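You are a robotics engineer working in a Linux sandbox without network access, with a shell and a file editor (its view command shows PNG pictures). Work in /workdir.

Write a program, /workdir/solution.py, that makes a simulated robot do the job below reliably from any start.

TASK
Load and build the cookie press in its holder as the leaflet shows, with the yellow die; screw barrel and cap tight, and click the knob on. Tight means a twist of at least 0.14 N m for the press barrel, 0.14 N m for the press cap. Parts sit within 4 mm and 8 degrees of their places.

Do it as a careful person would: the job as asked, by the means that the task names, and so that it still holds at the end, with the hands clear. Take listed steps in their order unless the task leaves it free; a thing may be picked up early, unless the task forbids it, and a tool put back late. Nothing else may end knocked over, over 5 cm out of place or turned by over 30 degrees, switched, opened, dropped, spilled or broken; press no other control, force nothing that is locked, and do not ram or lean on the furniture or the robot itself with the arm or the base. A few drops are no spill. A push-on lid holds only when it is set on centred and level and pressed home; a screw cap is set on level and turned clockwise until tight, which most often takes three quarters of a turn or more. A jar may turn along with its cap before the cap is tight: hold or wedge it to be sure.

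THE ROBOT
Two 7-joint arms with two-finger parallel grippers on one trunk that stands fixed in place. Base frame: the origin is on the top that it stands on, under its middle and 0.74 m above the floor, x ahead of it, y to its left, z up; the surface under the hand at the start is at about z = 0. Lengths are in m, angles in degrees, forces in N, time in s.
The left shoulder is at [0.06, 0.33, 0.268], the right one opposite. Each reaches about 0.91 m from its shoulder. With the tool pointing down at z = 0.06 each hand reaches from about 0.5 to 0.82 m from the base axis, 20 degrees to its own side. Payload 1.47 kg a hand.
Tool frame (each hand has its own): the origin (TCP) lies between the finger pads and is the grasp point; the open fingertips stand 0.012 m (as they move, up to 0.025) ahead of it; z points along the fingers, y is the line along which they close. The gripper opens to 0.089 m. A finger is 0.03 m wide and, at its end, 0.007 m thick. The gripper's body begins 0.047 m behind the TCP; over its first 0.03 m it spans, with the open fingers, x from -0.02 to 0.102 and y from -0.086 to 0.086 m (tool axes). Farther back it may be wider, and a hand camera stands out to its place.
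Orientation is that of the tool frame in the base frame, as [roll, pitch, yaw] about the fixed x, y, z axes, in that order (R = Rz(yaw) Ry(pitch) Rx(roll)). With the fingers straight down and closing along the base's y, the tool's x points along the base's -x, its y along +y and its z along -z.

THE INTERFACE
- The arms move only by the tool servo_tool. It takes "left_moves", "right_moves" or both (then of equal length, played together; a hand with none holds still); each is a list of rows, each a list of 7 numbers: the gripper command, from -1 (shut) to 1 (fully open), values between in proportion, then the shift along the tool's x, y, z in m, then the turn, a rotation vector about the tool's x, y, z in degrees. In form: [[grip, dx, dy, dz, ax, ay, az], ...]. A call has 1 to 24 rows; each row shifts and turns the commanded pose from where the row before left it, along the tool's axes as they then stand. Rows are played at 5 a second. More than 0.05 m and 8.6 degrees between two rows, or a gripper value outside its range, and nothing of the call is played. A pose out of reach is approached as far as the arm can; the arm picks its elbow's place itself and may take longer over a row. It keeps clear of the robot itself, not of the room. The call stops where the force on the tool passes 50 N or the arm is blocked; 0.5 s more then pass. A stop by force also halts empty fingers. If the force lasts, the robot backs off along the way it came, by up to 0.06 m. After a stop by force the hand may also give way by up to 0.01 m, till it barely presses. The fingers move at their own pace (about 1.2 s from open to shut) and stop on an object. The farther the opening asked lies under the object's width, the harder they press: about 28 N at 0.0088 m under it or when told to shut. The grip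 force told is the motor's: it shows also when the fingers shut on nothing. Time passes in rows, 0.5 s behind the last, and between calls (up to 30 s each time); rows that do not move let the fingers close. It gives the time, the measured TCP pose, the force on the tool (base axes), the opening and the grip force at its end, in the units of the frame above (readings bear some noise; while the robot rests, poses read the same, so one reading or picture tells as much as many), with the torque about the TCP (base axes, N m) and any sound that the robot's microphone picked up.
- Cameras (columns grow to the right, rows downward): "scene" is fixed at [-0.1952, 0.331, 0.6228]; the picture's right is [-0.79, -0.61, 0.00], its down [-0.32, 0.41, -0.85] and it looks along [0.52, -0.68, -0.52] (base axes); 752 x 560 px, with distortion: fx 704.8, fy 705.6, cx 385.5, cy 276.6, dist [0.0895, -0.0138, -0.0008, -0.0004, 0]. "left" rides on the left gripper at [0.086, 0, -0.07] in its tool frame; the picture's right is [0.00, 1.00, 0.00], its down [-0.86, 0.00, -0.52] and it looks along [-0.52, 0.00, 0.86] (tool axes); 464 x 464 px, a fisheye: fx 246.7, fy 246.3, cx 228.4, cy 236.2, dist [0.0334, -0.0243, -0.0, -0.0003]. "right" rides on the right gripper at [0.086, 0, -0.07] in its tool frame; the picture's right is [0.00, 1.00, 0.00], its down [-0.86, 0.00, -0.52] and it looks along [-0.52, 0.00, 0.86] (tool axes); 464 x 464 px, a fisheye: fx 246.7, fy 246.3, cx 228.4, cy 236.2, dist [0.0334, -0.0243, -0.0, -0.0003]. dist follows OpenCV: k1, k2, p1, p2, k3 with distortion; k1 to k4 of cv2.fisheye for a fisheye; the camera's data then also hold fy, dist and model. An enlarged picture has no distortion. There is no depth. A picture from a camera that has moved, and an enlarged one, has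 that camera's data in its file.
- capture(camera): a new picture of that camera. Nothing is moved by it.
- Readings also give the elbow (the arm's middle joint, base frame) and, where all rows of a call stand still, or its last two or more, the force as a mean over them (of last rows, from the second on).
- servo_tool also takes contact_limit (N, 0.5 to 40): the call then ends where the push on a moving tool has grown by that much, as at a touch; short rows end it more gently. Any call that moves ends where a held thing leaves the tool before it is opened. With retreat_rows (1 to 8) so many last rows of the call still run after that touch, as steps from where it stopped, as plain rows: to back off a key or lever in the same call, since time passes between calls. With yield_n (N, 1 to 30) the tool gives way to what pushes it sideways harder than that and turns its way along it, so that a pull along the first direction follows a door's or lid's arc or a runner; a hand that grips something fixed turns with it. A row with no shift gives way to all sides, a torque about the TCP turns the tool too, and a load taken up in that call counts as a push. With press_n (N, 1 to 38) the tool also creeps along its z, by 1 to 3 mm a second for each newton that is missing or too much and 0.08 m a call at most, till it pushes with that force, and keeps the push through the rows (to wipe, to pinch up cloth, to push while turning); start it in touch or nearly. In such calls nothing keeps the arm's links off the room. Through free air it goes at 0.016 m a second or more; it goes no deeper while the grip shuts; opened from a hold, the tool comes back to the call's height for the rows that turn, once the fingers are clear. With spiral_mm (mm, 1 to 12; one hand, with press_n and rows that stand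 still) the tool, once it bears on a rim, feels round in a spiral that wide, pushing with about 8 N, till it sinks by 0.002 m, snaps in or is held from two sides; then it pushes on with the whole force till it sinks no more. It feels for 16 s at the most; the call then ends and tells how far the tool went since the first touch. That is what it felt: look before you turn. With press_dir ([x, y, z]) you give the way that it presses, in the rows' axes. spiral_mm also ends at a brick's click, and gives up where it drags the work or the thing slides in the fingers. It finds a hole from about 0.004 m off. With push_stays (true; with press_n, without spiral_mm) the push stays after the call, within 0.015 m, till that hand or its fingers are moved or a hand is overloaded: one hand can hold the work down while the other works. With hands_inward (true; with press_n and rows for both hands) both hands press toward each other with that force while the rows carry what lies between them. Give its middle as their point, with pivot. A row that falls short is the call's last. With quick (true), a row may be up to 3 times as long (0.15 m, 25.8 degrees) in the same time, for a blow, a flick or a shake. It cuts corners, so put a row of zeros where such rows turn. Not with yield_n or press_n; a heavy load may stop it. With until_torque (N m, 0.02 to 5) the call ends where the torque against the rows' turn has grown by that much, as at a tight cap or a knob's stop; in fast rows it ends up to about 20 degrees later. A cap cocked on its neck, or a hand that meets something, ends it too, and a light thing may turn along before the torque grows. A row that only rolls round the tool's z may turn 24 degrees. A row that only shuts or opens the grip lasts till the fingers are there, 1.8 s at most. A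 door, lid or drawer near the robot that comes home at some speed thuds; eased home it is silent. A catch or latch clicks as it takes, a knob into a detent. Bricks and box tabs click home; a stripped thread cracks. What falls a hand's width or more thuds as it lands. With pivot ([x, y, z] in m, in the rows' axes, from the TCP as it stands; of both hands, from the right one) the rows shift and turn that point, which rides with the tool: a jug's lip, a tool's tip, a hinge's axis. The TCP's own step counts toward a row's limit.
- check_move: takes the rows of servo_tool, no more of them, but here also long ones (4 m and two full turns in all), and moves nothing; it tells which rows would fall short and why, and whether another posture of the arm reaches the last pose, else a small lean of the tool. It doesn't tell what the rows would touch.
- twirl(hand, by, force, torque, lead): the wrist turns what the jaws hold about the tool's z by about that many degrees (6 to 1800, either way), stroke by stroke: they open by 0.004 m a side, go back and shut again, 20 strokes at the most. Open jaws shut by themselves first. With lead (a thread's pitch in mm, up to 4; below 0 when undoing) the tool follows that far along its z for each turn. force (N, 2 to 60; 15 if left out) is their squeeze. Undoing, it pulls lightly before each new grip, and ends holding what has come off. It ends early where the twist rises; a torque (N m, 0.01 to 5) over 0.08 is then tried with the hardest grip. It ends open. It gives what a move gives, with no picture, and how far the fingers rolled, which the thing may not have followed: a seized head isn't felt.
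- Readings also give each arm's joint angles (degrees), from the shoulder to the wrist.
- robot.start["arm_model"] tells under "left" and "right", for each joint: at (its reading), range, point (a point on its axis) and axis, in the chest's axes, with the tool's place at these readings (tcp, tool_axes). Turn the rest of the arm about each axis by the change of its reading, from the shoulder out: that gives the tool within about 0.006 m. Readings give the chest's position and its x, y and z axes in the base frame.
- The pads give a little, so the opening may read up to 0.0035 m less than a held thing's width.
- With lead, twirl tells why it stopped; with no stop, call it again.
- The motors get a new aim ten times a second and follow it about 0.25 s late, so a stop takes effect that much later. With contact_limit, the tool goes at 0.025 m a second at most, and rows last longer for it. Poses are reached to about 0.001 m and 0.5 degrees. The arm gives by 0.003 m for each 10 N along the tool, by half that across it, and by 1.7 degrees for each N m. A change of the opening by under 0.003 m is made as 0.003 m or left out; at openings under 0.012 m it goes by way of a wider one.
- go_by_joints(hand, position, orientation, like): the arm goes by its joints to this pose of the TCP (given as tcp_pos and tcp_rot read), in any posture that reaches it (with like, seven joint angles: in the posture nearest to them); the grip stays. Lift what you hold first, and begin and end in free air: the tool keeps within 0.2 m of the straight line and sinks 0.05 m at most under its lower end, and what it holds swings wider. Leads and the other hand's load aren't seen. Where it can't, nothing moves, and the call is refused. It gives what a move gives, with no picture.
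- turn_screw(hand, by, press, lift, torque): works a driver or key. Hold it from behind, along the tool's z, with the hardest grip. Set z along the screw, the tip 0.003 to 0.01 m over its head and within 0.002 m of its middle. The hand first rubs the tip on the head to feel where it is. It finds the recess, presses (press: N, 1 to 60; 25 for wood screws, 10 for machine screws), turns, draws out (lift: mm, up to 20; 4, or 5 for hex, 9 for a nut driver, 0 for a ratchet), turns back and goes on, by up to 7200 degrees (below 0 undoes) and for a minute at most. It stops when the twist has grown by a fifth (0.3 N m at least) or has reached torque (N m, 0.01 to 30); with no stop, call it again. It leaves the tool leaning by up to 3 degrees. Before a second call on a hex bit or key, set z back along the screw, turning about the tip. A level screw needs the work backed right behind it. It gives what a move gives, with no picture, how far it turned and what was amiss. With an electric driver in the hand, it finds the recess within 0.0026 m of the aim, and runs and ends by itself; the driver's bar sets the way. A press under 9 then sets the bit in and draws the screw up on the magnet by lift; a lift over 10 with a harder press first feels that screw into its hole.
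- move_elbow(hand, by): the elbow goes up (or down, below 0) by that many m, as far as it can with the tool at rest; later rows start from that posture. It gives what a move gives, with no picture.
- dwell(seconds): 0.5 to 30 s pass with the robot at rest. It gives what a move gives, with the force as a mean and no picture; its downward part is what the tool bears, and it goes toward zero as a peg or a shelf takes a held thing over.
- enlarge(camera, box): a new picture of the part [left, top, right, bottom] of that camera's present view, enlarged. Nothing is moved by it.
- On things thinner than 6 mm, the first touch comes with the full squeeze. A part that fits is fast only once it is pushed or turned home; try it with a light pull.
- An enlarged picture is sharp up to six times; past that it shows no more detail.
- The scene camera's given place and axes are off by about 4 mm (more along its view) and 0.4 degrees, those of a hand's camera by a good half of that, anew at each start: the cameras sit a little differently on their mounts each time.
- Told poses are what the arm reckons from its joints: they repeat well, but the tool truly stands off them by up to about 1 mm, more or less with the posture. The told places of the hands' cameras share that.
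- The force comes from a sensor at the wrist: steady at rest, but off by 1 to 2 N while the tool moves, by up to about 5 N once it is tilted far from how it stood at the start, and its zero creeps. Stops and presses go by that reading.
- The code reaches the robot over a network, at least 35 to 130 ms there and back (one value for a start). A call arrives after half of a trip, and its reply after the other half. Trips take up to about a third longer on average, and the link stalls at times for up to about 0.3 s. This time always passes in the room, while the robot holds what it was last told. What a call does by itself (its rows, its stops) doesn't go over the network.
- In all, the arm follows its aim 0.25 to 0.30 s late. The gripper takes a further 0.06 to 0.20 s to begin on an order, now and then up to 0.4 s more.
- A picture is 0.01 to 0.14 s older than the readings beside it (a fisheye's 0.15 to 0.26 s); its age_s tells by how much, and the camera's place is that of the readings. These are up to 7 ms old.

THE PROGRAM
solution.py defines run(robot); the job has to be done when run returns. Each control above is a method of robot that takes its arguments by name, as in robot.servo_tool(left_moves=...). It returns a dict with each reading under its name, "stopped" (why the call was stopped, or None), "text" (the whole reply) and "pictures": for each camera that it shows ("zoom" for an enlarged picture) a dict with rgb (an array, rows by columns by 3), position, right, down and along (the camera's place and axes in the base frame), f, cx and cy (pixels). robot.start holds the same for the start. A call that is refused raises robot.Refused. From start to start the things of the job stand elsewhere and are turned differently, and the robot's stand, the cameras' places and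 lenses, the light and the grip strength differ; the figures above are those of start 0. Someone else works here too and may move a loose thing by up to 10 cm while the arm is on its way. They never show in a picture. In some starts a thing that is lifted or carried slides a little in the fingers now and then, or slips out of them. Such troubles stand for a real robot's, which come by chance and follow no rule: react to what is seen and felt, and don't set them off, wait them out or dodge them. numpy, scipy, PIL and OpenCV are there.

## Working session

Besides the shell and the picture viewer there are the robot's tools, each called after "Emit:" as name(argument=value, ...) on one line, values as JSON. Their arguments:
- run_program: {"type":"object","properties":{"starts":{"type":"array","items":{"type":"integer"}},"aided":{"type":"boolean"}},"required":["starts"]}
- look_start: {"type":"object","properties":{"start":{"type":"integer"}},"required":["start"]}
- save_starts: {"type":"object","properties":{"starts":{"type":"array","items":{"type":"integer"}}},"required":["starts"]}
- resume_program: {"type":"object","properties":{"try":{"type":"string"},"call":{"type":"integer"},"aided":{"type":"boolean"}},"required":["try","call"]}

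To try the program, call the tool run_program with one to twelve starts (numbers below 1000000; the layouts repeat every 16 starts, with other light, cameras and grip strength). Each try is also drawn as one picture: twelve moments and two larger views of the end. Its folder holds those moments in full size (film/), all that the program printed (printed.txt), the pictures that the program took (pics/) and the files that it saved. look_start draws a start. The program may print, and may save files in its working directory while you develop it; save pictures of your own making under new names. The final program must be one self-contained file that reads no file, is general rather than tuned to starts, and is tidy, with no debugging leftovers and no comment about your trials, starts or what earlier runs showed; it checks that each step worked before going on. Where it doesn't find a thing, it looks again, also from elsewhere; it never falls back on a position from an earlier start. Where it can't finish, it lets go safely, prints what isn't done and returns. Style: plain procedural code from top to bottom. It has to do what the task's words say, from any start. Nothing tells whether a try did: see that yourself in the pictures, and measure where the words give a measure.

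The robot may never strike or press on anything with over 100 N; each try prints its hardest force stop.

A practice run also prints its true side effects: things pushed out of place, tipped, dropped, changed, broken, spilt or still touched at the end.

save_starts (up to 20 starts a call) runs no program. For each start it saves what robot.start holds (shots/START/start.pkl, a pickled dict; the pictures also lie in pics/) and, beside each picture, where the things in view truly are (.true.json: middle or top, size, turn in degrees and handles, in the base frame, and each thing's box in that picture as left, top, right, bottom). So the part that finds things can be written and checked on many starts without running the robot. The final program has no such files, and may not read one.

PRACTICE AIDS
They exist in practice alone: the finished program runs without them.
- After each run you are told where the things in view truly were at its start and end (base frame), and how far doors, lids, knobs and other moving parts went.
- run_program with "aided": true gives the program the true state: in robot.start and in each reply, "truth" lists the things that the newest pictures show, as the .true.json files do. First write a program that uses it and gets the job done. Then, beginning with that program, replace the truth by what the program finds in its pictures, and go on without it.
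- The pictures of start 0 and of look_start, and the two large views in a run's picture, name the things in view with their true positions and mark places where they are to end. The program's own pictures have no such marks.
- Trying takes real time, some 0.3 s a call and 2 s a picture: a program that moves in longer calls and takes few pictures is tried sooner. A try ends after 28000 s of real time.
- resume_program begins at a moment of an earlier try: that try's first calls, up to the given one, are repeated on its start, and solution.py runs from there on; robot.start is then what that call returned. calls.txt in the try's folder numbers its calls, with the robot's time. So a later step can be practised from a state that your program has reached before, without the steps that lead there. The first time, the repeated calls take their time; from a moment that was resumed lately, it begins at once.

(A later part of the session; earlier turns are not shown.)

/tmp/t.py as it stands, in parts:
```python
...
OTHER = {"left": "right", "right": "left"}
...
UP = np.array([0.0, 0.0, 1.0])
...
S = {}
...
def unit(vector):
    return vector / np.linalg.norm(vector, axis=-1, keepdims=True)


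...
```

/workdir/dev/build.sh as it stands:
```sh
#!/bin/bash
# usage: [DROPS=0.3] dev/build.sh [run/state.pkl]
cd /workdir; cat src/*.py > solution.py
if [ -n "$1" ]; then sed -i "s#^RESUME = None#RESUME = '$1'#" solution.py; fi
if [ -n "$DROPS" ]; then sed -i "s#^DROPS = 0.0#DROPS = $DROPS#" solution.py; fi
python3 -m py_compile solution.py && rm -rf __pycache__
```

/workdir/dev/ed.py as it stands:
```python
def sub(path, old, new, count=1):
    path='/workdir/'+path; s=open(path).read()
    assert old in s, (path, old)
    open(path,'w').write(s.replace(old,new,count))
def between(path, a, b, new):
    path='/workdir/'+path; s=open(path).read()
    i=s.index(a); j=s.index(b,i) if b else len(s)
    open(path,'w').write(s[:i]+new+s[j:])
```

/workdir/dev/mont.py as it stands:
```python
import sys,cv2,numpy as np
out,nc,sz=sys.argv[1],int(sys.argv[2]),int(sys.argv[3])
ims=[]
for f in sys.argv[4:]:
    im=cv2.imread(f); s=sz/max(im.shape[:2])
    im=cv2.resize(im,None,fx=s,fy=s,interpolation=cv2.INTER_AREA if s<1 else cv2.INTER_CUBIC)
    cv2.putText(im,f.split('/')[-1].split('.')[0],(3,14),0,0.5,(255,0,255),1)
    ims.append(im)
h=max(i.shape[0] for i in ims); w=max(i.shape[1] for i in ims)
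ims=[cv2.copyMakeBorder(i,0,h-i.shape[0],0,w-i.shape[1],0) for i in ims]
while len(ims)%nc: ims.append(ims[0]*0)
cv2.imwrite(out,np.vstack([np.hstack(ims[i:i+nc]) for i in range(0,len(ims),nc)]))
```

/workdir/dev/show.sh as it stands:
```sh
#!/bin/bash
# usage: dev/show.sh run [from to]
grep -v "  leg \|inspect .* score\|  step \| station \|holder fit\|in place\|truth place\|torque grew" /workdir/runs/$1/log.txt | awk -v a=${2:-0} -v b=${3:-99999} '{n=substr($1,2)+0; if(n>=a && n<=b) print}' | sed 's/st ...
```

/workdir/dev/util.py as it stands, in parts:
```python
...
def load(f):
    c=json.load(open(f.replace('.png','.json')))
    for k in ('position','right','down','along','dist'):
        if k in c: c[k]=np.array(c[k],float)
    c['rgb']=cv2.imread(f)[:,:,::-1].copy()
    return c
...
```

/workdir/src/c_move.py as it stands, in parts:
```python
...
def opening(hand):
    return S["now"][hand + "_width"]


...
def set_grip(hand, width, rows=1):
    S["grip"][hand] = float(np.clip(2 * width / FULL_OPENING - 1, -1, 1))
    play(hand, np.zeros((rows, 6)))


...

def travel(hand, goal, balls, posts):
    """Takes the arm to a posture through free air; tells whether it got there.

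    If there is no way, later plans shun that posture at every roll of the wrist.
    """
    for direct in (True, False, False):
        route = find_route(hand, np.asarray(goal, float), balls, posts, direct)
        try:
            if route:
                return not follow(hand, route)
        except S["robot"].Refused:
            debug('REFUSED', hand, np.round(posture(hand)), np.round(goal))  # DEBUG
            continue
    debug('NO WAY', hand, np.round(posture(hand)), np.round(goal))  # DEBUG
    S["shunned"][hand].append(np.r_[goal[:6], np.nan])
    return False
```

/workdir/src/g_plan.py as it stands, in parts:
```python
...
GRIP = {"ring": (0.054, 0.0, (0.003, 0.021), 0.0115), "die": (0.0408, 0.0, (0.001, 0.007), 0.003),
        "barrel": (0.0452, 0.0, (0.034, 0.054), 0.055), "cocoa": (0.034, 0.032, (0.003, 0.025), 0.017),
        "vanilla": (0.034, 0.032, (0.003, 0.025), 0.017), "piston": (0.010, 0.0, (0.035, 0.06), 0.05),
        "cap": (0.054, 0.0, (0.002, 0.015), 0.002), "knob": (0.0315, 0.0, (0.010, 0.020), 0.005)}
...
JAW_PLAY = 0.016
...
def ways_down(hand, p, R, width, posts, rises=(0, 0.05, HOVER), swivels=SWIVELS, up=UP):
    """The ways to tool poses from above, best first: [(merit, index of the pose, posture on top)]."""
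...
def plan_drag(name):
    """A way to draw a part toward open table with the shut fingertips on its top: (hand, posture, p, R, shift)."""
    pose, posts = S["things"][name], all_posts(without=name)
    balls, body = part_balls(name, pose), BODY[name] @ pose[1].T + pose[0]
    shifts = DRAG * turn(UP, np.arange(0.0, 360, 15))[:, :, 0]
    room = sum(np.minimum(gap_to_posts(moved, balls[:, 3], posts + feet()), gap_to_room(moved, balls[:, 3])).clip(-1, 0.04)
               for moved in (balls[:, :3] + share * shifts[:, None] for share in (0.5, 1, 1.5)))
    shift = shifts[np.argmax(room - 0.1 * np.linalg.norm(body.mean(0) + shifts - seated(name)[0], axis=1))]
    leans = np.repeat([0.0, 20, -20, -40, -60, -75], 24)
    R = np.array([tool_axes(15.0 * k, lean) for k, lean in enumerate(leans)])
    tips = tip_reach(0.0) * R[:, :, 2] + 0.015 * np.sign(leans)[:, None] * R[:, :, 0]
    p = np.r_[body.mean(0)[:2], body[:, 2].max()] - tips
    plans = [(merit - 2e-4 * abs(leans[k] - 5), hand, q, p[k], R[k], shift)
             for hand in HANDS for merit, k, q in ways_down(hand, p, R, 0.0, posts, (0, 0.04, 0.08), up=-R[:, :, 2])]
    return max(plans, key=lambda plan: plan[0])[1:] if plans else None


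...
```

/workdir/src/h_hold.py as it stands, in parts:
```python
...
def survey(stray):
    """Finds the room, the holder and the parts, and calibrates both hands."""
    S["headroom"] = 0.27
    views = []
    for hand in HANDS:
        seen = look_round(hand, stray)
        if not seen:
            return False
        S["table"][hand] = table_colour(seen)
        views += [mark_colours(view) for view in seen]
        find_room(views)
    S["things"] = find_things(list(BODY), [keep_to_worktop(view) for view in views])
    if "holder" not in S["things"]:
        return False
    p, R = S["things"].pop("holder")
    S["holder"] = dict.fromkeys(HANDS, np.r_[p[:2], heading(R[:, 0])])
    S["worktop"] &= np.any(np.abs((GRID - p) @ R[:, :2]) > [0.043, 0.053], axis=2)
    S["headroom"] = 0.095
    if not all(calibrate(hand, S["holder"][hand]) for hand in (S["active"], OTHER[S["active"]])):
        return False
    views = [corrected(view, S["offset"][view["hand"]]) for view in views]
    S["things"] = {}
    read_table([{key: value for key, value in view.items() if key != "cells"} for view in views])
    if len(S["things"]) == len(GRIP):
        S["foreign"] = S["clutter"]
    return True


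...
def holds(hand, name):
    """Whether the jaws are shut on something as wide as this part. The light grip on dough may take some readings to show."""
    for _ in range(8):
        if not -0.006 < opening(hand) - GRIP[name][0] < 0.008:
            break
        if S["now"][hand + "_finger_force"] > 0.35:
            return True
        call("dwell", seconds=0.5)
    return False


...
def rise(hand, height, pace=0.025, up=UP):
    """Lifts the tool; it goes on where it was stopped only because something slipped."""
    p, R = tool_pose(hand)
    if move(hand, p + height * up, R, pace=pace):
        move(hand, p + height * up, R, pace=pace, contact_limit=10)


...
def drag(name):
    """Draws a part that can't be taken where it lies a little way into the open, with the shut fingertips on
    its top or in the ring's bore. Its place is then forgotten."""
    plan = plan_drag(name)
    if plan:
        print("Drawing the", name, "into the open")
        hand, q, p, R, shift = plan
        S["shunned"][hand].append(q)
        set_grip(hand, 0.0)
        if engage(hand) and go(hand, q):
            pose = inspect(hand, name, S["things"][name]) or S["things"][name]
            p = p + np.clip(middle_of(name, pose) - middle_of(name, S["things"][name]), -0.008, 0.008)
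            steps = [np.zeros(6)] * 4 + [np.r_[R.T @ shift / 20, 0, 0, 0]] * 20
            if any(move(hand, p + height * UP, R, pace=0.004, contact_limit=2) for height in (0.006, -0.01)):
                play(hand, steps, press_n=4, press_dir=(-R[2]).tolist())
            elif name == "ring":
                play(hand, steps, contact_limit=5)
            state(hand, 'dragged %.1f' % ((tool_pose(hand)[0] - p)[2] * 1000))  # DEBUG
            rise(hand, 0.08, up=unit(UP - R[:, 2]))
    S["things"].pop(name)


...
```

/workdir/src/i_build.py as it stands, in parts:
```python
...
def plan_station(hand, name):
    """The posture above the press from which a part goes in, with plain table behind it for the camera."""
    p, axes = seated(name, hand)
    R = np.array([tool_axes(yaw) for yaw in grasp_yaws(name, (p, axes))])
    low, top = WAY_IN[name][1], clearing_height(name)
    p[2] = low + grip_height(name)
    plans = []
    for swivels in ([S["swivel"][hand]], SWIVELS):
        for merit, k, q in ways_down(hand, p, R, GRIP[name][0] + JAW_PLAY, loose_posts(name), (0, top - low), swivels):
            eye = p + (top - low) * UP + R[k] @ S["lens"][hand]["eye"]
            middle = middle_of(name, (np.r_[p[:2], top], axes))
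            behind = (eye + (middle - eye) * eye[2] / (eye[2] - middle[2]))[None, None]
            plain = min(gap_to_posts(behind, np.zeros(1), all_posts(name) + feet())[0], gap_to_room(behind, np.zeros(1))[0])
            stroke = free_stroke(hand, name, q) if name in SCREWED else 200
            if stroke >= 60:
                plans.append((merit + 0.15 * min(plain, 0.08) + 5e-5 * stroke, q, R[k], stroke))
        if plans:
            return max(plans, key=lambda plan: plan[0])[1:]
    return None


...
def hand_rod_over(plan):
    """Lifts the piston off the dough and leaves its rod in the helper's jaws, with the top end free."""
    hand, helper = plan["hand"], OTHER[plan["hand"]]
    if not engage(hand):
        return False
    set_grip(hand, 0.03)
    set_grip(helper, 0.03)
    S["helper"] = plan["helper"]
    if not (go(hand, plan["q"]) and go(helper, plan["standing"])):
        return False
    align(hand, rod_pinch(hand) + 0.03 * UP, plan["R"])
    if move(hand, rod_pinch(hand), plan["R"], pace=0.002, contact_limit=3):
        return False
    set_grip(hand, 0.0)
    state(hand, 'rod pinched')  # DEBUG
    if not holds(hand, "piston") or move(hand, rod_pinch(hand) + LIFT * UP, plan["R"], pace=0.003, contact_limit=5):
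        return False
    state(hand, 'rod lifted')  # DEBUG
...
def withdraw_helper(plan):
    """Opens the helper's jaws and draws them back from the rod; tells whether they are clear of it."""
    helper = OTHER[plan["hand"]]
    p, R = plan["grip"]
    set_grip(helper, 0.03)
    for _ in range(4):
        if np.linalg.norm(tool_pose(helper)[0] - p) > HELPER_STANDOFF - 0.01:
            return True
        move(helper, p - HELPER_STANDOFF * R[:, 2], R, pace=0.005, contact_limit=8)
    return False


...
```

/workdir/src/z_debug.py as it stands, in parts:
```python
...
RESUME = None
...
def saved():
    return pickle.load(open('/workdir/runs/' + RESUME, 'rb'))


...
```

```bash
cd /workdir; sed -n 690,712p runs/045_start215/calls.txt | cut -c1-200; awk '{n=substr($1,2)+0; if(n>=692 && n<=710) print}' runs/045_start215/log.txt | cut -c1-220; ls runs/045_start215/d69* runs/045_start215/d70*; echo; W=175 dev/show.sh 045_start203 560 792 | uniq -f1 | grep -v "Looking\|stroke" | sed -n '/==== knob/,$p' | head -60
```

```text
690 1008.3 s servo_tool
691 1010.5 s servo_tool
692 1012.7 s servo_tool
693 1014.5 s servo_tool
694 1016.1 s servo_tool
695 1017.7 s servo_tool
696 1019.1 s servo_tool
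697 1020.5 s servo_tool
698 1022.5 s servo_tool
699 1025.9 s servo_tool
700 1027.5 s servo_tool
701 1028.7 s servo_tool
702 1031.5 s go_by_joints
703 1033.9 s go_by_joints
704 1035.5 s servo_tool
705 1036.7 s go_by_joints
706 1037.9 s go_by_joints
707 1038.0 s enlarge
708 1040.6 s servo_tool
709 1044.1 s go_by_joints
710 1047.6 s go_by_joints
711 1047.7 s capture
712 1049.7 s go_by_joints
[692] press -6.1 r [0.3293, -0.1884, 0.2012] yaw -120.3 F [-3.7, -2.1, 18.1] Tz 0.01 w 0.0 22.5  snap
[692]    helper l [0.3338, -0.1792, 0.1344] yaw -109.2 F [1.0, -1.1, -0.3] Tz 0.15 w 0.0096 27.1  snap
[698] INJECTED DROP knob [ 328. -189.  173.]
[699] PRINT The knob has slipped out
[707] in place knob 0.00
[707]    truth place knob error [ -72.9 -238.6   13. ] tilt 0 yaw 88.0 
[707] ==== knob 1037.9
[707] PRINT Looking for the knob
runs/045_start215/d707_place_knob.jpg
runs/045_start215/d707_place_knob.pkl

[792] ==== knob 1200.2
[792] handover right [  4. -48.  22. 150.  17.  76. 135.] [  36.   32.   -4.  123.   93.   90. -154.] 0.023080774877883ls: cannot access 'runs/045_start215/d69*': No such file or directory
```

View /workdir/runs/045_start215/film.png

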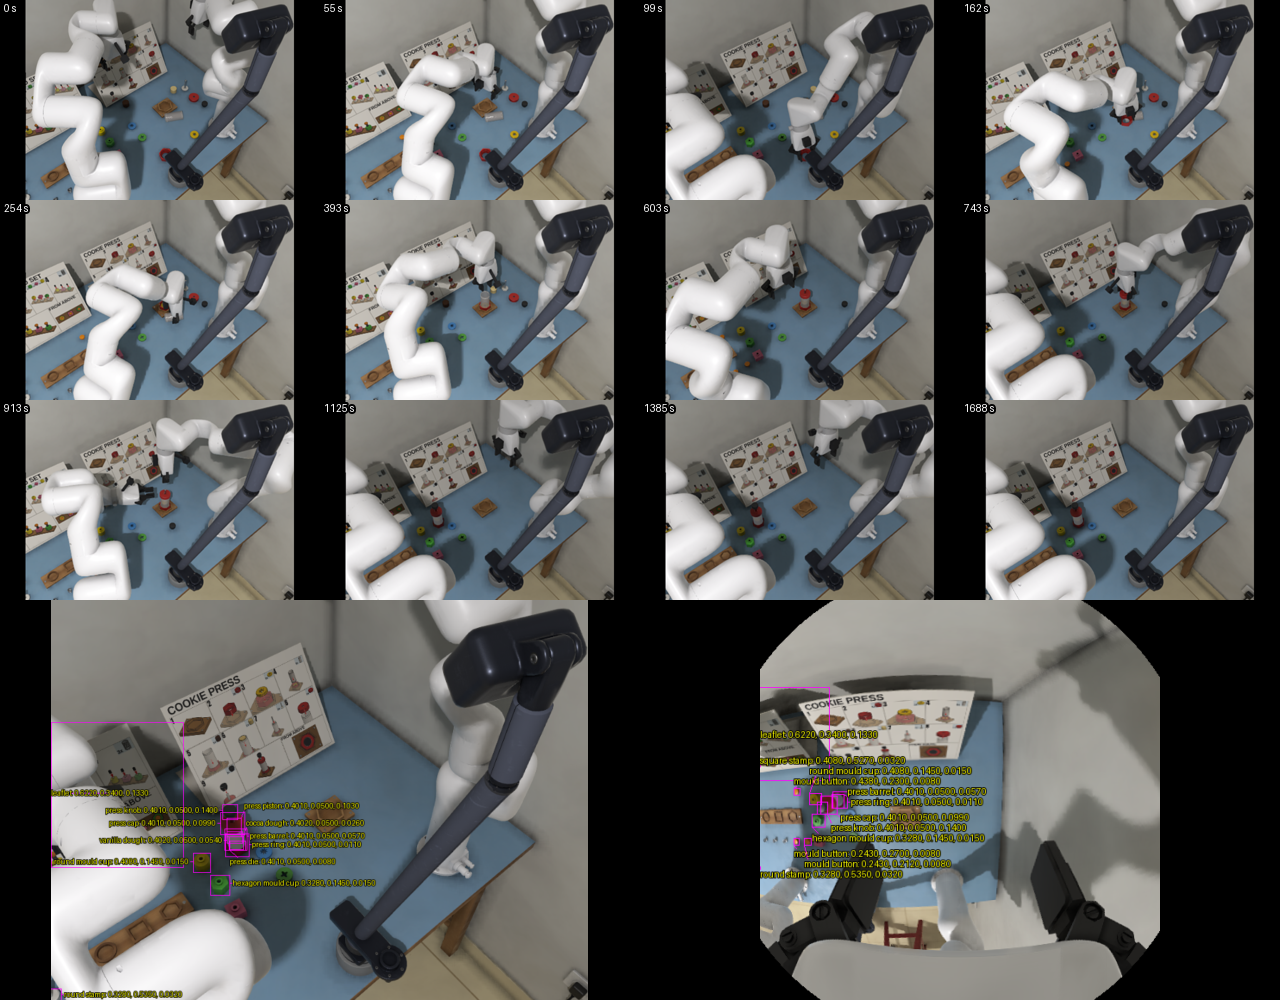

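```bash
cd /workdir; W=165 dev/show.sh 045_start203 0 792 | uniq -f1 | grep -v "Looking\|stroke" | sed -n '/==== knob/,$p' | head -60
```

```text
[514] ==== knob 745.8
[514] pick knob right lean 22 [-13. -46.  -0. 168.   1.  81.   2.]
[518]    truth inspect knob error [ 1.5 -1.1  0. ] tilt 0 yaw -51.0 
[529] gripped r [0.1894, -0.3569, 0.031] yaw -15.4 F [-0.2, -0.4, -0.7] Tz -0.01 w 0.0319 28.4  
[532] INJECTED DROP knob [ 240. -351.  130.]
[534] PRINT The knob has slipped out
[559] things knob 147 -283 1;
[559] PRINT Drawing the knob into the open
[567]    truth inspect knob error [ 0.2 -0.1  0. ] tilt 0 yaw -28.0 
[569] dragged 11.5 r [0.1427, -0.2743, 0.0637] yaw -74.8 F [0.5, -0.1, -0.2] Tz -0.04 w 0.0 22.6  
[596] things knob 147 -283 1;
[596] PRINT Drawing the knob into the open
[604]    truth inspect knob error [ 0.7 -0.8  0. ] tilt 0 yaw -28.0 
[606] dragged 16.1 r [0.1559, -0.2933, 0.0683] yaw 135.1 F [-0.5, 0.1, -0.7] Tz -0.02 w 0.0 22.6  
[631] things knob 147 -283 1;
[631] PRINT Drawing the knob into the open
[640]    truth inspect knob error [ 1.1 -0.2  0. ] tilt 0 yaw -28.0 
[642] dragged 15.2 r [0.1555, -0.292, 0.0674] yaw 135.3 F [0.0, -0.3, -0.6] Tz 0.0 w 0.0 18.1  
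[667] things knob 147 -283 1;
[667] PRINT Drawing the knob into the open
[676]    truth inspect knob error [ 0.1 -0.5  0. ] tilt 0 yaw -28.0 
[678] dragged 8.6 r [0.1449, -0.2761, 0.0608] yaw -90.3 F [-0.1, 0.0, 0.0] Tz 0.02 w 0.0 22.5  
[704] things knob 147 -282 1;
[704] PRINT Drawing the knob into the open
[711]    truth inspect knob error [0.9 2.2 0. ] tilt 0 yaw -28.0 
[714] dragged -0.1 r [0.1884, -0.2712, 0.0447] yaw -106.1 F [-4.8, 0.8, 6.3] Tz 0.35 w 0.0 18.2  
[742] things knob 184 -294 1;
[742] pick knob left lean 15 [54. 41. 27. 81. -3. 62. 92.]
[746]    truth inspect knob error [0.1 0.4 0. ] tilt 0 yaw -27.0 
[757] gripped l [0.1837, -0.2938, 0.03] yaw 14.8 F [1.3, 0.4, 0.0] Tz -0.01 w 0.0315 27.7  
[763]    truth hold knob error [0.6 0.9 0.2] tilt 0 yaw 18.0 true slide [-1.  -0.1  0.4]
[765] set down 0.1 l [0.3503, -0.3105, 0.0301] yaw 60.2 F [0.6, 0.5, 0.4] Tz -0.03 w 0.0315 27.4 STOP16 
[767] handover right [  4. -48.  22. 150.  17.  76. 135.] [  36.   32.   -4.  123.   93.   90. -154.] 0.022597385167754676
[786] rod pinched r [0.2787, -0.1907, 0.1659] yaw -120.0 F [0.0, -0.1, -0.5] Tz 0.01 w 0.0 21.6  
[792] ==== knob 1200.2
[792] handover right [  4. -48.  22. 150.  17.  76. 135.] [  36.   32.   -4.  123.   93.   90. -154.] 0.023080774877883
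```

View /workdir/runs/045_start203/film.png

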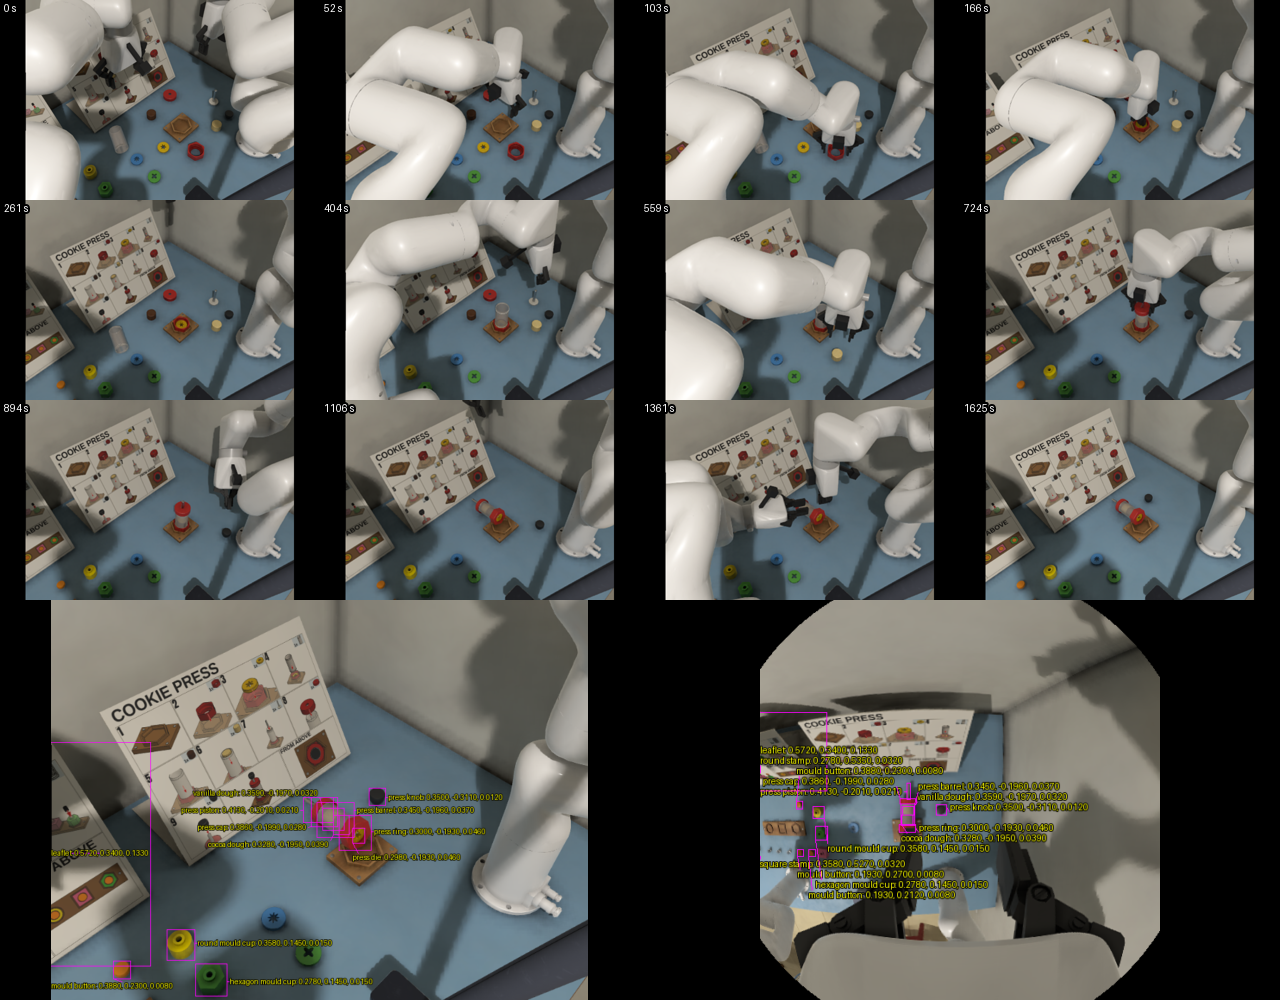

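```bash
cd /workdir; python3 - <<'EOF'
exec(open('/workdir/dev/ed.py').read())
sub('src/g_plan.py','''    plans = [(merit - 2e-4 * abs(leans[k] - 5), hand, q, p[k], R[k], shift)
             for hand in HANDS for merit, k, q in ways_down(hand, p, R, 0.0, posts, (0, 0.04, 0.08), up=-R[:, :, 2])]
''','''    plans = []
    for hand in HANDS:
        starts, middles, ends = (ways_down(hand, p + share * shift, R, 0.0, posts, (0, 0.04, 0.08), up=-R[:, :, 2])
                                 for share in (0, 0.5, 1))
        clear = {way[1] for way in middles} & {way[1] for way in ends}
        plans += [(merit - 2e-4 * abs(leans[k] - 5), hand, q, p[k], R[k], shift) for merit, k, q in starts if k in clear]
''')
sub('src/h_hold.py','rise(hand, 0.08, up=unit(UP - R[:, 2]))','rise(hand, 0.08, up=-R[:, 2])')
sub('src/h_hold.py','''        S["shunned"][hand].append(q)
        set_grip(hand, 0.0)''','''        shun(hand, q)
        set_grip(hand, 0.0)''')
sub('src/c_move.py','''def travel(hand, goal, balls, posts):
    """Takes the arm to a posture through free air; tells whether it got there.

    If there is no way, later plans shun that posture at every roll of the wrist.
    """
''','''def shun(hand, q):
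    """Keeps later plans for this part away from a posture, at every roll of the wrist."""
    S["shunned"][hand].append(np.r_[q[:6], np.nan])


def travel(hand, goal, balls, posts):
    """Takes the arm to a posture through free air; tells whether it got there."""
''')
sub('src/c_move.py','''    S["shunned"][hand].append(np.r_[goal[:6], np.nan])
    return False''','''    shun(hand, goal)
    return False''')
sub('src/h_hold.py','''    """Whether the jaws are shut on something as wide as this part. The light grip on dough may take some readings to show."""
    for _ in range(8):
        if not -0.006 < opening(hand) - GRIP[name][0] < 0.008:''','''    """Whether the jaws are shut on something as wide as this part, or as the ring across its corners.

    The light grip on dough may take some readings to show.
    """
    for _ in range(8):
        if not -0.006 < opening(hand) - GRIP[name][0] < (0.011 if name == "ring" else 0.008):''')
sub('src/i_build.py','''    """Opens the helper's jaws and draws them back from the rod; tells whether they are clear of it."""
    helper = OTHER[plan["hand"]]
    p, R = plan["grip"]
    set_grip(helper, 0.03)''','''    """Opens the helper's jaws wider than the knob and draws them back; tells whether they are clear of the rod."""
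    helper = OTHER[plan["hand"]]
    p, R = plan["grip"]
    set_grip(helper, GRIP["knob"][0] + JAW_PLAY)''')
sub('src/i_build.py','''        set_grip(hand, 0.03)
        set_grip(OTHER[hand], 0.03)


def run''','''        for hand in HANDS:
            set_grip(hand, GRIP["knob"][0] + JAW_PLAY)


def run''')
EOF
W=150 dev/show.sh 045_start209 90 420 | uniq -f1 | grep -v "Looking\|stroke" | head -40; ls runs/045_start209/d[1-3]*.jpg
```

```text
[96] gripped r [0.3056, -0.3359, 0.0265] yaw -120.0 F [0.1, -0.2, -0.1] Tz 0.0 w 0.0404 28.1  
[101]    truth hold die error [-1.1  0.2 -0.9] tilt 0 yaw 96.0 true slide [ 1.1 -0.1 -0.9]
[106] INJECTED DROP die [ 328. -189.   63.]
[108] lowered die to 28.3 r [0.3278, -0.1893, 0.0551] yaw -15.1 F [0.1, -0.4, 0.0] Tz 0.01 w 0.0 22.5 STOP17 
[108] PRINT The die has slipped out
[108] ==== die 156.2
[133] things cap 387 -360 1; vanilla 230 -229 1; barrel 465 -187 0; piston 298 -491 1; cocoa 418 -475 1; knob 392 -92 1;
[158] things cap 387 -360 1; vanilla 230 -229 1; barrel 465 -187 0; piston 298 -491 1; cocoa 418 -475 1; knob 392 -92 1;
[183] things cap 387 -360 1; vanilla 230 -229 1; barrel 465 -187 0; piston 298 -491 1; cocoa 418 -475 1; knob 392 -92 1;
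[190] felt die 6.4 l [0.3277, -0.1904, 0.0547] yaw -15.3 F [0.2, 0.4, 0.8] Tz 0.0 w 0.0 21.2 STOP15 
[191] ==== die 273.6
[216] things cap 387 -360 1; vanilla 230 -229 1; barrel 465 -187 0; piston 298 -491 1; cocoa 418 -475 1; knob 392 -92 1;
[242] things cap 387 -360 1; vanilla 230 -229 1; barrel 465 -187 0; piston 298 -491 1; cocoa 418 -475 1; knob 392 -92 1;
[268] things cap 387 -360 1; vanilla 230 -229 1; barrel 465 -187 0; piston 298 -491 1; cocoa 418 -475 1; knob 392 -92 1;
[274] felt die 6.7 r [0.3278, -0.1886, 0.055] yaw -15.0 F [0.4, -0.6, -0.4] Tz 0.01 w 0.0 22.4 STOP15 
[275] ==== die 394.8
[300] things cap 387 -360 1; vanilla 230 -229 1; barrel 465 -187 0; piston 298 -491 1; cocoa 418 -475 1; knob 392 -92 1;
[325] things cap 387 -360 1; vanilla 230 -229 1; barrel 465 -187 0; piston 298 -491 1; cocoa 418 -475 1; knob 392 -92 1;
[352] things cap 387 -360 1; vanilla 230 -229 1; barrel 465 -187 0; piston 298 -491 1; cocoa 418 -475 1; knob 392 -92 1;
[359] felt die 0.1 l [0.3278, -0.1907, 0.0484] yaw -15.0 F [0.0, 0.1, 0.4] Tz 0.0 w 0.0 20.4 STOP20 
[363] ==== barrel 521.0
[363] pick barrel left lean -0 [  52.   42.    0.   71.   -0.   67. -128.]
[367]    truth inspect barrel error [0.4 0.9 0.2] tilt 90 yaw -6.0 
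[378] gripped l [0.465, -0.1867, 0.0355] yaw 172.7 F [0.2, -0.2, 0.1] Tz -0.01 w 0.0448 27.2  
[384]    truth hold barrel error [ 1.2  0.1 -0.7] tilt 91 yaw 3.0 true slide [ 1.  -0.5 -0.7]
[386] set down -0.3 l [0.2101, -0.1303, 0.0354] yaw 159.9 F [-0.1, -0.3, 0.2] Tz -0.02 w 0.0448 27.3 STOP15 
[388] pick barrel left lean -45 [  58.   38.   -0.   84.   26.   96. -148.]
[392]    truth inspect barrel error [-0.4  0.6  0.2] tilt 90 yaw -20.0 
[403] gripped l [0.2159, -0.1323, 0.0304] yaw 159.2 F [0.2, 0.1, -0.1] Tz -0.01 w 0.0452 26.9  
[407]    truth hold barrel error [ 0.7  0.6 -0.7] tilt 1 yaw 15.0 true slide [-1.1  0.4  0.1]
[409] lowered barrel to 29.8 l [0.3353, -0.188, 0.0816] yaw 15.2 F [0.3, -0.1, 0.6] Tz -0.02 w 0.0452 27.2 STOP16 
[415] felt barrel 5.9 l [0.3279, -0.1902, 0.143] yaw -30.3 F [0.1, 0.4, 0.7] Tz -0.01 w 0.038 0.0 STOP15 
runs/045_start209/d101_hold_die.jpg
runs/045_start209/d363_place_die.jpg
runs/045_start209/d367_inspect_barrel.jpg
runs/045_start209/d384_hold_barrel.jpg
runs/045_start209/d392_inspect_barrel.jpg
```

```bash
cd /workdir; W=150 dev/show.sh 045_start211 90 640 | uniq -f1 | grep -v "Looking\|stroke\|things\|truth inspect\|====" | sed -n '/barrel/,$p' | head -64
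```

```text
[118] pick barrel right lean -30 [ 27.  16. -28. 114.  -1.  81. 164.]
[134] gripped r [0.446, -0.3474, 0.0337] yaw -164.5 F [1.2, -0.7, 0.9] Tz -0.06 w 0.0451 27.1  
[138] INJECTED DROP barrel [ 357. -314.  149.]
[139] PRINT The barrel has slipped out
[163] PRINT Drawing the barrel into the open
[174] dragged -0.2 r [0.2169, -0.3248, 0.0721] yaw 0.4 F [1.5, -1.3, 4.0] Tz -0.01 w 0.0 21.8  
[198] pick piston right lean -0 [-21. -49.   0. 167.  -0.  62.  24.]
[217] gripped r [0.2742, -0.4151, 0.0538] yaw -45.0 F [-0.2, -0.4, -0.2] Tz 0.0 w 0.0099 27.9  
[220]    truth hold piston error [-0.7  0.1 -1.3] tilt 0 yaw 23.0 true slide [ 0.6 -0.3 -1.3]
[221] INJECTED DROP piston [ 330. -420.  140.]
[223] set down 40.2 r [0.3369, -0.4223, 0.0947] yaw -39.7 F [-0.5, -0.1, -0.1] Tz 0.0 w 0.0 22.0 STOP2 
[223] PRINT The piston has slipped out
[225] PRINT Drawing the barrel into the open
[231] dragged -1.6 r [0.2035, -0.2964, 0.0707] yaw -29.7 F [1.9, -0.6, 2.8] Tz 0.04 w 0.0 22.4  
[255] PRINT Drawing the barrel into the open
[262] dragged -5.7 l [0.1884, -0.2872, 0.0666] yaw 60.0 F [1.5, -0.9, 3.2] Tz -0.02 w 0.0 22.5  
[287] pick barrel right lean -38 [ -18.  -35.   -1.  165.   15.   84. -160.]
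[302] gripped r [0.1907, -0.3038, 0.0317] yaw 139.7 F [1.2, 0.1, 0.8] Tz 0.11 w 0.0451 27.2  
[305] INJECTED DROP barrel [ 229. -293.  144.]
[307] PRINT The barrel has slipped out
[331] pick cocoa right lean 22 [-28. -47.  -0. 169.   7.  80.  15.]
[351] gripped r [0.1928, -0.3662, 0.031] yaw -44.8 F [0.4, 0.5, 0.8] Tz 0.04 w 0.032 1.6  
[355]    truth hold cocoa error [-0.2 -1.1  0.1] tilt 0 yaw 50.0 true slide [-0.5 -1.   0.3]
[357] set down 0.2 r [0.2385, -0.4185, 0.0307] yaw -40.0 F [0.8, 0.3, -0.1] Tz 0.05 w 0.032 1.5 STOP15 
[359] PRINT Drawing the barrel into the open
[365] dragged -6.6 r [0.2006, -0.2579, 0.066] yaw 135.2 F [1.0, 0.3, 0.7] Tz 0.11 w 0.0 19.8  
[389] pick barrel right lean 30 [ 58. -44.   1. 168. -15.  82. -26.]
[408] gripped r [0.1751, -0.2555, 0.0339] yaw 88.9 F [-0.2, -0.9, -0.2] Tz 0.01 w 0.0451 26.7  
[411]    truth hold barrel error [-0.3  0.5  0.1] tilt 89 yaw 11.0 true slide [-0.4  0.2  0.3]
[413] set down 0.5 r [0.2196, -0.2031, 0.034] yaw 99.9 F [-0.4, -0.9, -0.2] Tz 0.05 w 0.0451 26.8 STOP15 
[415] pick barrel right lean -53 [   3.  -41.  -26.  176.   33.   70. -133.]
[430] gripped r [0.2241, -0.2169, 0.0284] yaw 100.4 F [0.9, 0.9, 0.8] Tz 0.16 w 0.0451 26.7  
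[435] INJECTED DROP barrel [ 329. -266.  197.]
[436] PRINT The barrel has slipped out
[460] pick barrel left lean -22 [-13.  11.  49. 130. -27.  22.  27.]
[475] gripped l [0.4906, 0.0105, 0.0451] yaw -35.3 F [0.0, 0.6, 2.7] Tz -0.03 w 0.0448 26.8  
[483]    truth hold barrel error [-0.5  1.4 -0.3] tilt 90 yaw -150.0 true slide [1.4 0.2 0.3]
[485] set down 0.5 l [0.2175, -0.2052, 0.045] yaw -60.1 F [0.4, 0.0, 0.0] Tz -0.02 w 0.0448 26.8 STOP15 
[487] pick barrel right lean -45 [  -4.  -30.   -2.  166.   35.   76. -144.]
[503] gripped r [0.2267, -0.2161, 0.0306] yaw 120.5 F [0.9, 0.8, 0.9] Tz 0.16 w 0.0448 27.0  
[508]    truth hold barrel error [ 0.2 -0.4 -0.1] tilt 180 yaw -165.0 true slide [ 0.3  0.  -0.3]
[514] lowered barrel to 26.7 r [0.3244, -0.2832, 0.0785] yaw 119.9 F [-1.6, -0.7, -1.3] Tz 0.18 w 0.0448 26.6  
[514] PRINT The barrel's thread doesn't take; turning it end for end
[519]    truth hold barrel error [-0.5 -0.3  0.2] tilt 90 yaw 50.0 true slide [ 0.  -0.5  0.3]
[521] set down 0.8 r [0.2141, -0.2041, 0.0308] yaw -39.9 F [-2.2, -0.1, 0.0] Tz 0.16 w 0.0448 26.5 STOP14 
[523] pick barrel right lean -45 [   4.  -19.   -2.  157.   28.   79. -153.]
[539] gripped r [0.2271, -0.2139, 0.0296] yaw 139.3 F [1.2, 0.5, 0.6] Tz 0.18 w 0.0448 27.7  
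[544]    truth hold barrel error [ 0.  -1.4  0.1] tilt 0 yaw 30.0 true slide [ 1.   0.3 -0.9]
[550] lowered barrel to 31.3 r [0.3264, -0.2826, 0.0831] yaw 105.2 F [-1.0, -1.0, -0.2] Tz 0.09 w 0.0448 27.1 STOP16 
[556] felt barrel 5.6 r [0.3278, -0.2893, 0.1427] yaw 0.0 F [-0.4, 0.0, 1.0] Tz 0.0 w 0.0381 0.2 STOP15 
[610] felt barrel -1.0 r [0.3277, -0.289, 0.1361] yaw -24.0 F [-0.3, 0.0, 0.4] Tz -0.01 w 0.0376 0.2 STOP21 
[611] pick cocoa right lean 7 [-28. -48.   0. 170.   2.  65.  11.]
[623] gripped r [0.2326, -0.4138, 0.0281] yaw -40.1 F [0.0, 0.3, 0.2] Tz -0.01 w 0.0323 1.4  
[628]    truth hold cocoa error [-0.8 -1.  -0.6] tilt 0 yaw 130.0 true slide [ 1.2 -0.2 -0.7]
[630] set down -0.7 r [0.2137, -0.215, 0.0275] yaw 40.0 F [-0.2, 0.1, -0.5] Tz -0.01 w 0.0323 0.7 STOP15 
[632] pick cocoa left lean -0 [ 48.  25.  29. 101. -14.  57.   3.]
```

```bash
cd /workdir; grep -H "truth \(inspect\|place\) \(die\|cocoa\|vanilla\)" runs/0[34]*/log.txt | grep -v "tilt 0 \|tilt [1-9] " | cut -c1-130 | head -30; echo; grep -c "slipped" runs/04[0-5]*/printed.txt | grep -v ":0"; grep -H "die has slipped" runs/*/printed.txt
```

```text
runs/043_start0/log.txt:[449]    truth place cocoa error [ 265.5 -171.7   21. ] tilt 90 yaw 126.0 
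runs/043_start0/log.txt:[531]    truth place cocoa error [ 264.7 -171.4   21. ] tilt 90 yaw 126.0 
runs/043_start0/log.txt:[613]    truth place cocoa error [ 265.5 -171.7   21. ] tilt 90 yaw 126.0 
runs/043_start0/log.txt:[695]    truth place cocoa error [ 264.7 -171.4   21. ] tilt 90 yaw 126.0 
runs/043_start0/log.txt:[775]    truth place cocoa error [ 265.5 -171.7   21. ] tilt 90 yaw 126.0 
runs/043_start0/log.txt:[807]    truth place cocoa error [ 264.7 -171.4   21. ] tilt 90 yaw 126.0 
runs/043_start0/log.txt:[813]    truth place cocoa error [ 264.7 -171.4   21. ] tilt 90 yaw 126.0 
runs/044_start0/log.txt:[477]    truth inspect cocoa error [-3.4 -3.7 -3. ] tilt 90 yaw 126.0 
runs/044_start0/log.txt:[513]    truth inspect cocoa error [-1.6 -3.   0.5] tilt 90 yaw 128.0 
runs/044_start0/log.txt:[545]    truth inspect cocoa error [ 1.5 -0.7  0.5] tilt 90 yaw 128.0 
runs/044_start0/log.txt:[548]    truth inspect cocoa error [ 1.4 -0.5  0.5] tilt 90 yaw 128.0 

runs/042_start102/printed.txt:1
runs/042_start105/printed.txt:2
runs/042_start109/printed.txt:1
runs/043_start0/printed.txt:3
runs/043_start1/printed.txt:1
runs/043_start10/printed.txt:1
runs/043_start11/printed.txt:1
runs/043_start12/printed.txt:1
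runs/043_start2/printed.txt:1
runs/043_start3/printed.txt:2
runs/043_start4/printed.txt:1
runs/043_start5/printed.txt:2
runs/043_start6/printed.txt:1
runs/043_start8/printed.txt:2
runs/045_start200/printed.txt:1
runs/045_start202/printed.txt:2
runs/045_start203/printed.txt:2
runs/045_start206/printed.txt:5
runs/045_start207/printed.txt:1
runs/045_start209/printed.txt:2
runs/045_start211/printed.txt:4
runs/045_start213/printed.txt:4
runs/045_start215/printed.txt:3
runs/017_start0/printed.txt:The die has slipped out
runs/021_start0/printed.txt:The die has slipped out
runs/023_start7/printed.txt:The die has slipped out
runs/023_start8/printed.txt:The die has slipped out
runs/042_start105/printed.txt:The die has slipped out
runs/043_start0/printed.txt:The die has slipped out
runs/043_start3/printed.txt:The die has slipped out
runs/045_start203/printed.txt:The die has slipped out
runs/045_start209/printed.txt:The die has slipped out
```

```bash
cd /workdir; python3 dev/mont.py v/a.png 4 300 $(ls runs/045_start203/d*_die.jpg runs/043_start0/d*_die.jpg | head -8); ls runs/045_start203/d*_die.jpg runs/043_start0/d*_die.jpg | head -8
python3 - <<'EOF'
exec(open('/workdir/dev/ed.py').read())
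sub('/workdir/src/z_debug.py','''    return pickle.load(open('/workdir/runs/' + RESUME, 'rb'))''','''    states = [pickle.load(open('/workdir/runs/' + name, 'rb')) for name in RESUME.split(',')]
    return min(states, key=lambda s: abs(s['now']['time_s'] - S['robot'].start.get('time_s', 0)))''')
EOF
ls runs/045_start207/s*.pkl | head -5; ls runs/045_start203/s*knob.pkl | head -3; sed -n 126,130p runs/045_start207/calls.txt; sed -n 512,516p runs/045_start203/calls.txt;  grep -n "==== knob\|REFUSED" runs/045_start203/log.txt | head -3; grep REFUSED runs/045_start207/log.txt | head -3
```

```text
runs/043_start0/d104_inspect_die.jpg
runs/043_start0/d116_hold_die.jpg
runs/043_start0/d211_place_die.jpg
runs/045_start203/d092_inspect_die.jpg
runs/045_start203/d107_hold_die.jpg
runs/045_start203/d200_place_die.jpg
runs/045_start207/s049_ring.pkl
runs/045_start207/s094_ring.pkl
runs/045_start207/s128_ring.pkl
runs/045_start207/s308_ring.pkl
runs/045_start207/s556_ring.pkl
runs/045_start203/s1008_knob.pkl
runs/045_start203/s1026_knob.pkl
runs/045_start203/s1044_knob.pkl
126 200.6 s go_by_joints
127 202.4 s servo_tool
128 202.5 s enlarge
129 207.6 s go_by_joints
130 209.6 s go_by_joints
512 744.3 s go_by_joints
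513 745.8 s go_by_joints
514 745.9 s enlarge
515 751.0 s go_by_joints
516 753.3 s go_by_joints
140:[514] ==== knob 745.8
193:[792] ==== knob 1200.2
196:[810] ==== knob 1227.9Traceback (most recent call last):
  File "<stdin>", line 2, in <module>
  File "<string>", line 2, in sub
FileNotFoundError: [Errno 2] No such file or directory: '/workdir//workdir/src/z_debug.py'
```

View /workdir/v/a.png

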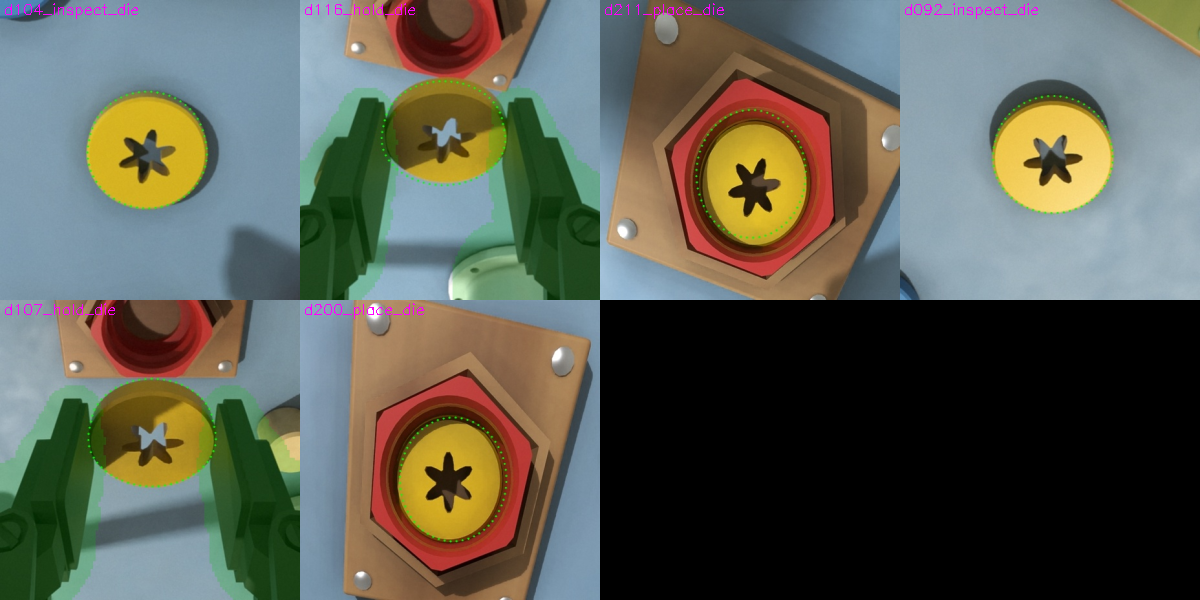

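```bash
cd /workdir; python3 - <<'EOF'
exec(open('/workdir/dev/ed.py').read())
sub('src/z_debug.py','''    return pickle.load(open('/workdir/runs/' + RESUME, 'rb'))''','''    states = [pickle.load(open('/workdir/runs/' + name, 'rb')) for name in RESUME.split(',')]
    return min(states, key=lambda s: abs(s['now']['time_s'] - S['robot'].start.get('time_s', 0)))''')
EOF
dev/build.sh 045_start207/s128_ring.pkl,045_start206/s382_ring.pkl,045_start203/s514_knob.pkl; grep -n "^RESUME\|^DROPS" solution.py; sed -n 380,384p runs/045_start206/calls.txt; grep "====" runs/045_start206/log.txt | head -8;  grep -c REFUSED runs/045_start206/log.txt
```

```text
1950:RESUME = '045_start207/s128_ring.pkl,045_start206/s382_ring.pkl,045_start203/s514_knob.pkl'
1951:DROPS = 0.0
380 582.4 s go_by_joints
381 583.1 s servo_tool
382 583.2 s enlarge
383 586.6 s go_by_joints
384 588.1 s go_by_joints
[52] ==== ring 83.9
[75] ==== ring 119.3
[111] ==== ring 170.2
[163] ==== ring 247.2
[221] ==== ring 339.1
[299] ==== ring 456.2
[328] ==== ring 498.8
[382] ==== ring 583.1
0
```

Emit:
resume_program(try="045_start207", call=128, aided=true)

```text
start 207: the program ran to its end; ended at 1083 s after 586 calls; force stops 0; side effects: none; picture: runs/046_start207/film.png
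truly, at the start (base frame, m): press ring middle [0.182, -0.285, 0.011], turned 58.0 degrees; press die middle [0.389, -0.085, 0.004], turned -33.0 degrees; cocoa dough middle [0.288, -0.298, 0.014], turned -39.0 degrees; vanilla dough middle [0.215, -0.364, 0.014], turned -155.0 degrees; press piston middle [0.298, -0.409, 0.035], turned -51.0 degrees; press barrel middle [0.471, 0.009, 0.022], turned 93.0 degrees; press cap middle [0.195, -0.079, 0.008], turned -157.0 degrees; press knob middle [0.118, -0.424, 0.012], turned 62.0 degrees; press die middle [0.343, 0.01, 0.004], turned -90.0 degrees; round mould cup middle [0.408, 0.145, 0.015], turned -90.0 degrees; hexagon mould cup middle [0.328, 0.145, 0.015], turned -106.0 degrees; leaflet middle [0.583, -0.268, 0.133], turned -92.0 degrees; press die middle [0.258, 0.01, 0.004], turned -90.0 degrees; mould button middle [0.438, 0.23, 0.008], turned -90.0 degrees; square mould cup middle [0.248, 0.153, 0.015], turned -98.0 degrees; mould button middle [0.243, 0.212, 0.008], turned -90.0 degrees
truly, at the end (base frame, m): press ring middle [0.328, -0.19, 0.023], turned 88.0 degrees; press die middle [0.328, -0.19, 0.02], turned -82.0 degrees; cocoa dough middle [0.328, -0.192, 0.038], turned -8.0 degrees; vanilla dough middle [0.328, -0.189, 0.066], turned -179.0 degrees; press piston middle [0.329, -0.19, 0.115], turned -20.0 degrees; press barrel middle [0.328, -0.19, 0.069], turned 31.0 degrees; press cap middle [0.328, -0.19, 0.111], turned 175.0 degrees; press knob middle [0.329, -0.19, 0.152], turned 167.0 degrees; leaflet middle [0.622, 0.34, 0.133], turned -90.0 degrees; mould button middle [0.438, 0.23, 0.008], turned -90.0 degrees; mould spring middle [0.243, 0.33, 0.01], turned -90.0 degrees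; mould button middle [0.243, 0.27, 0.008], turned -90.0 degrees; round mould cup middle [0.408, 0.145, 0.015], turned -90.0 degrees; hexagon mould cup middle [0.328, 0.145, 0.015], turned -106.0 degrees; mould button middle [0.243, 0.212, 0.008], turned -90.0 degrees; square stamp middle [0.408, 0.527, 0.032], turned -81.0 degrees
The barrel's thread doesn't take; turning it end for end
The press is built.
```

Emit:
resume_program(try="045_start206", call=382, aided=true)

```text
start 206: the program ran to its end; ended at 1360 s after 539 calls; force stops 0; side effects: none; picture: runs/047_start206/film.png
truly, at the start (base frame, m): press ring middle [0.19, -0.165, 0.011], turned 70.0 degrees; press die middle [0.365, -0.217, 0.004], turned -175.0 degrees; cocoa dough middle [0.395, -0.296, 0.014], turned -109.0 degrees; vanilla dough middle [0.209, -0.412, 0.014], turned -9.0 degrees; press piston middle [0.368, -0.004, 0.035], turned -54.0 degrees; press barrel middle [0.342, -0.09, 0.022], turned 93.0 degrees; press cap middle [0.326, -0.378, 0.008], turned -27.0 degrees; press knob middle [0.161, -0.083, 0.012], turned -115.0 degrees; leaflet middle [0.572, -0.14, 0.133], turned -90.0 degrees; press die middle [0.293, 0.06, 0.004], turned -90.0 degrees; round mould cup middle [0.358, 0.195, 0.015], turned -90.0 degrees; hexagon mould cup middle [0.278, 0.195, 0.015], turned -106.0 degrees; press die middle [0.208, 0.06, 0.004], turned -90.0 degrees; mould button middle [0.388, 0.28, 0.008], turned -90.0 degrees; square mould cup middle [0.198, 0.203, 0.015], turned -98.0 degrees
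truly, at the end (base frame, m): press ring middle [0.278, -0.14, 0.023], turned -32.0 degrees; press die middle [0.278, -0.14, 0.02], turned 17.0 degrees; cocoa dough middle [0.278, -0.139, 0.038], turned -60.0 degrees; vanilla dough middle [0.279, -0.141, 0.066], turned 56.0 degrees; press piston middle [0.279, -0.14, 0.115], turned -84.0 degrees; press barrel middle [0.278, -0.14, 0.069], turned -92.0 degrees; press cap middle [0.278, -0.14, 0.111], turned 20.0 degrees; press knob middle [0.279, -0.14, 0.152], turned -161.0 degrees; leaflet middle [0.572, 0.39, 0.133], turned -90.0 degrees; mould button middle [0.388, 0.28, 0.008], turned -90.0 degrees; round mould cup middle [0.358, 0.195, 0.015], turned -90.0 degrees; hexagon mould cup middle [0.278, 0.195, 0.015], turned -106.0 degrees; mould button middle [0.193, 0.32, 0.008], turned -90.0 degrees; mould spring middle [0.193, 0.38, 0.01], turned -90.0 degrees; mould button middle [0.193, 0.262, 0.008], turned -90.0 degrees; square mould cup middle [0.198, 0.203, 0.015], turned -98.0 degrees
The barrel's thread doesn't take; turning it end for end
The press is built.
```

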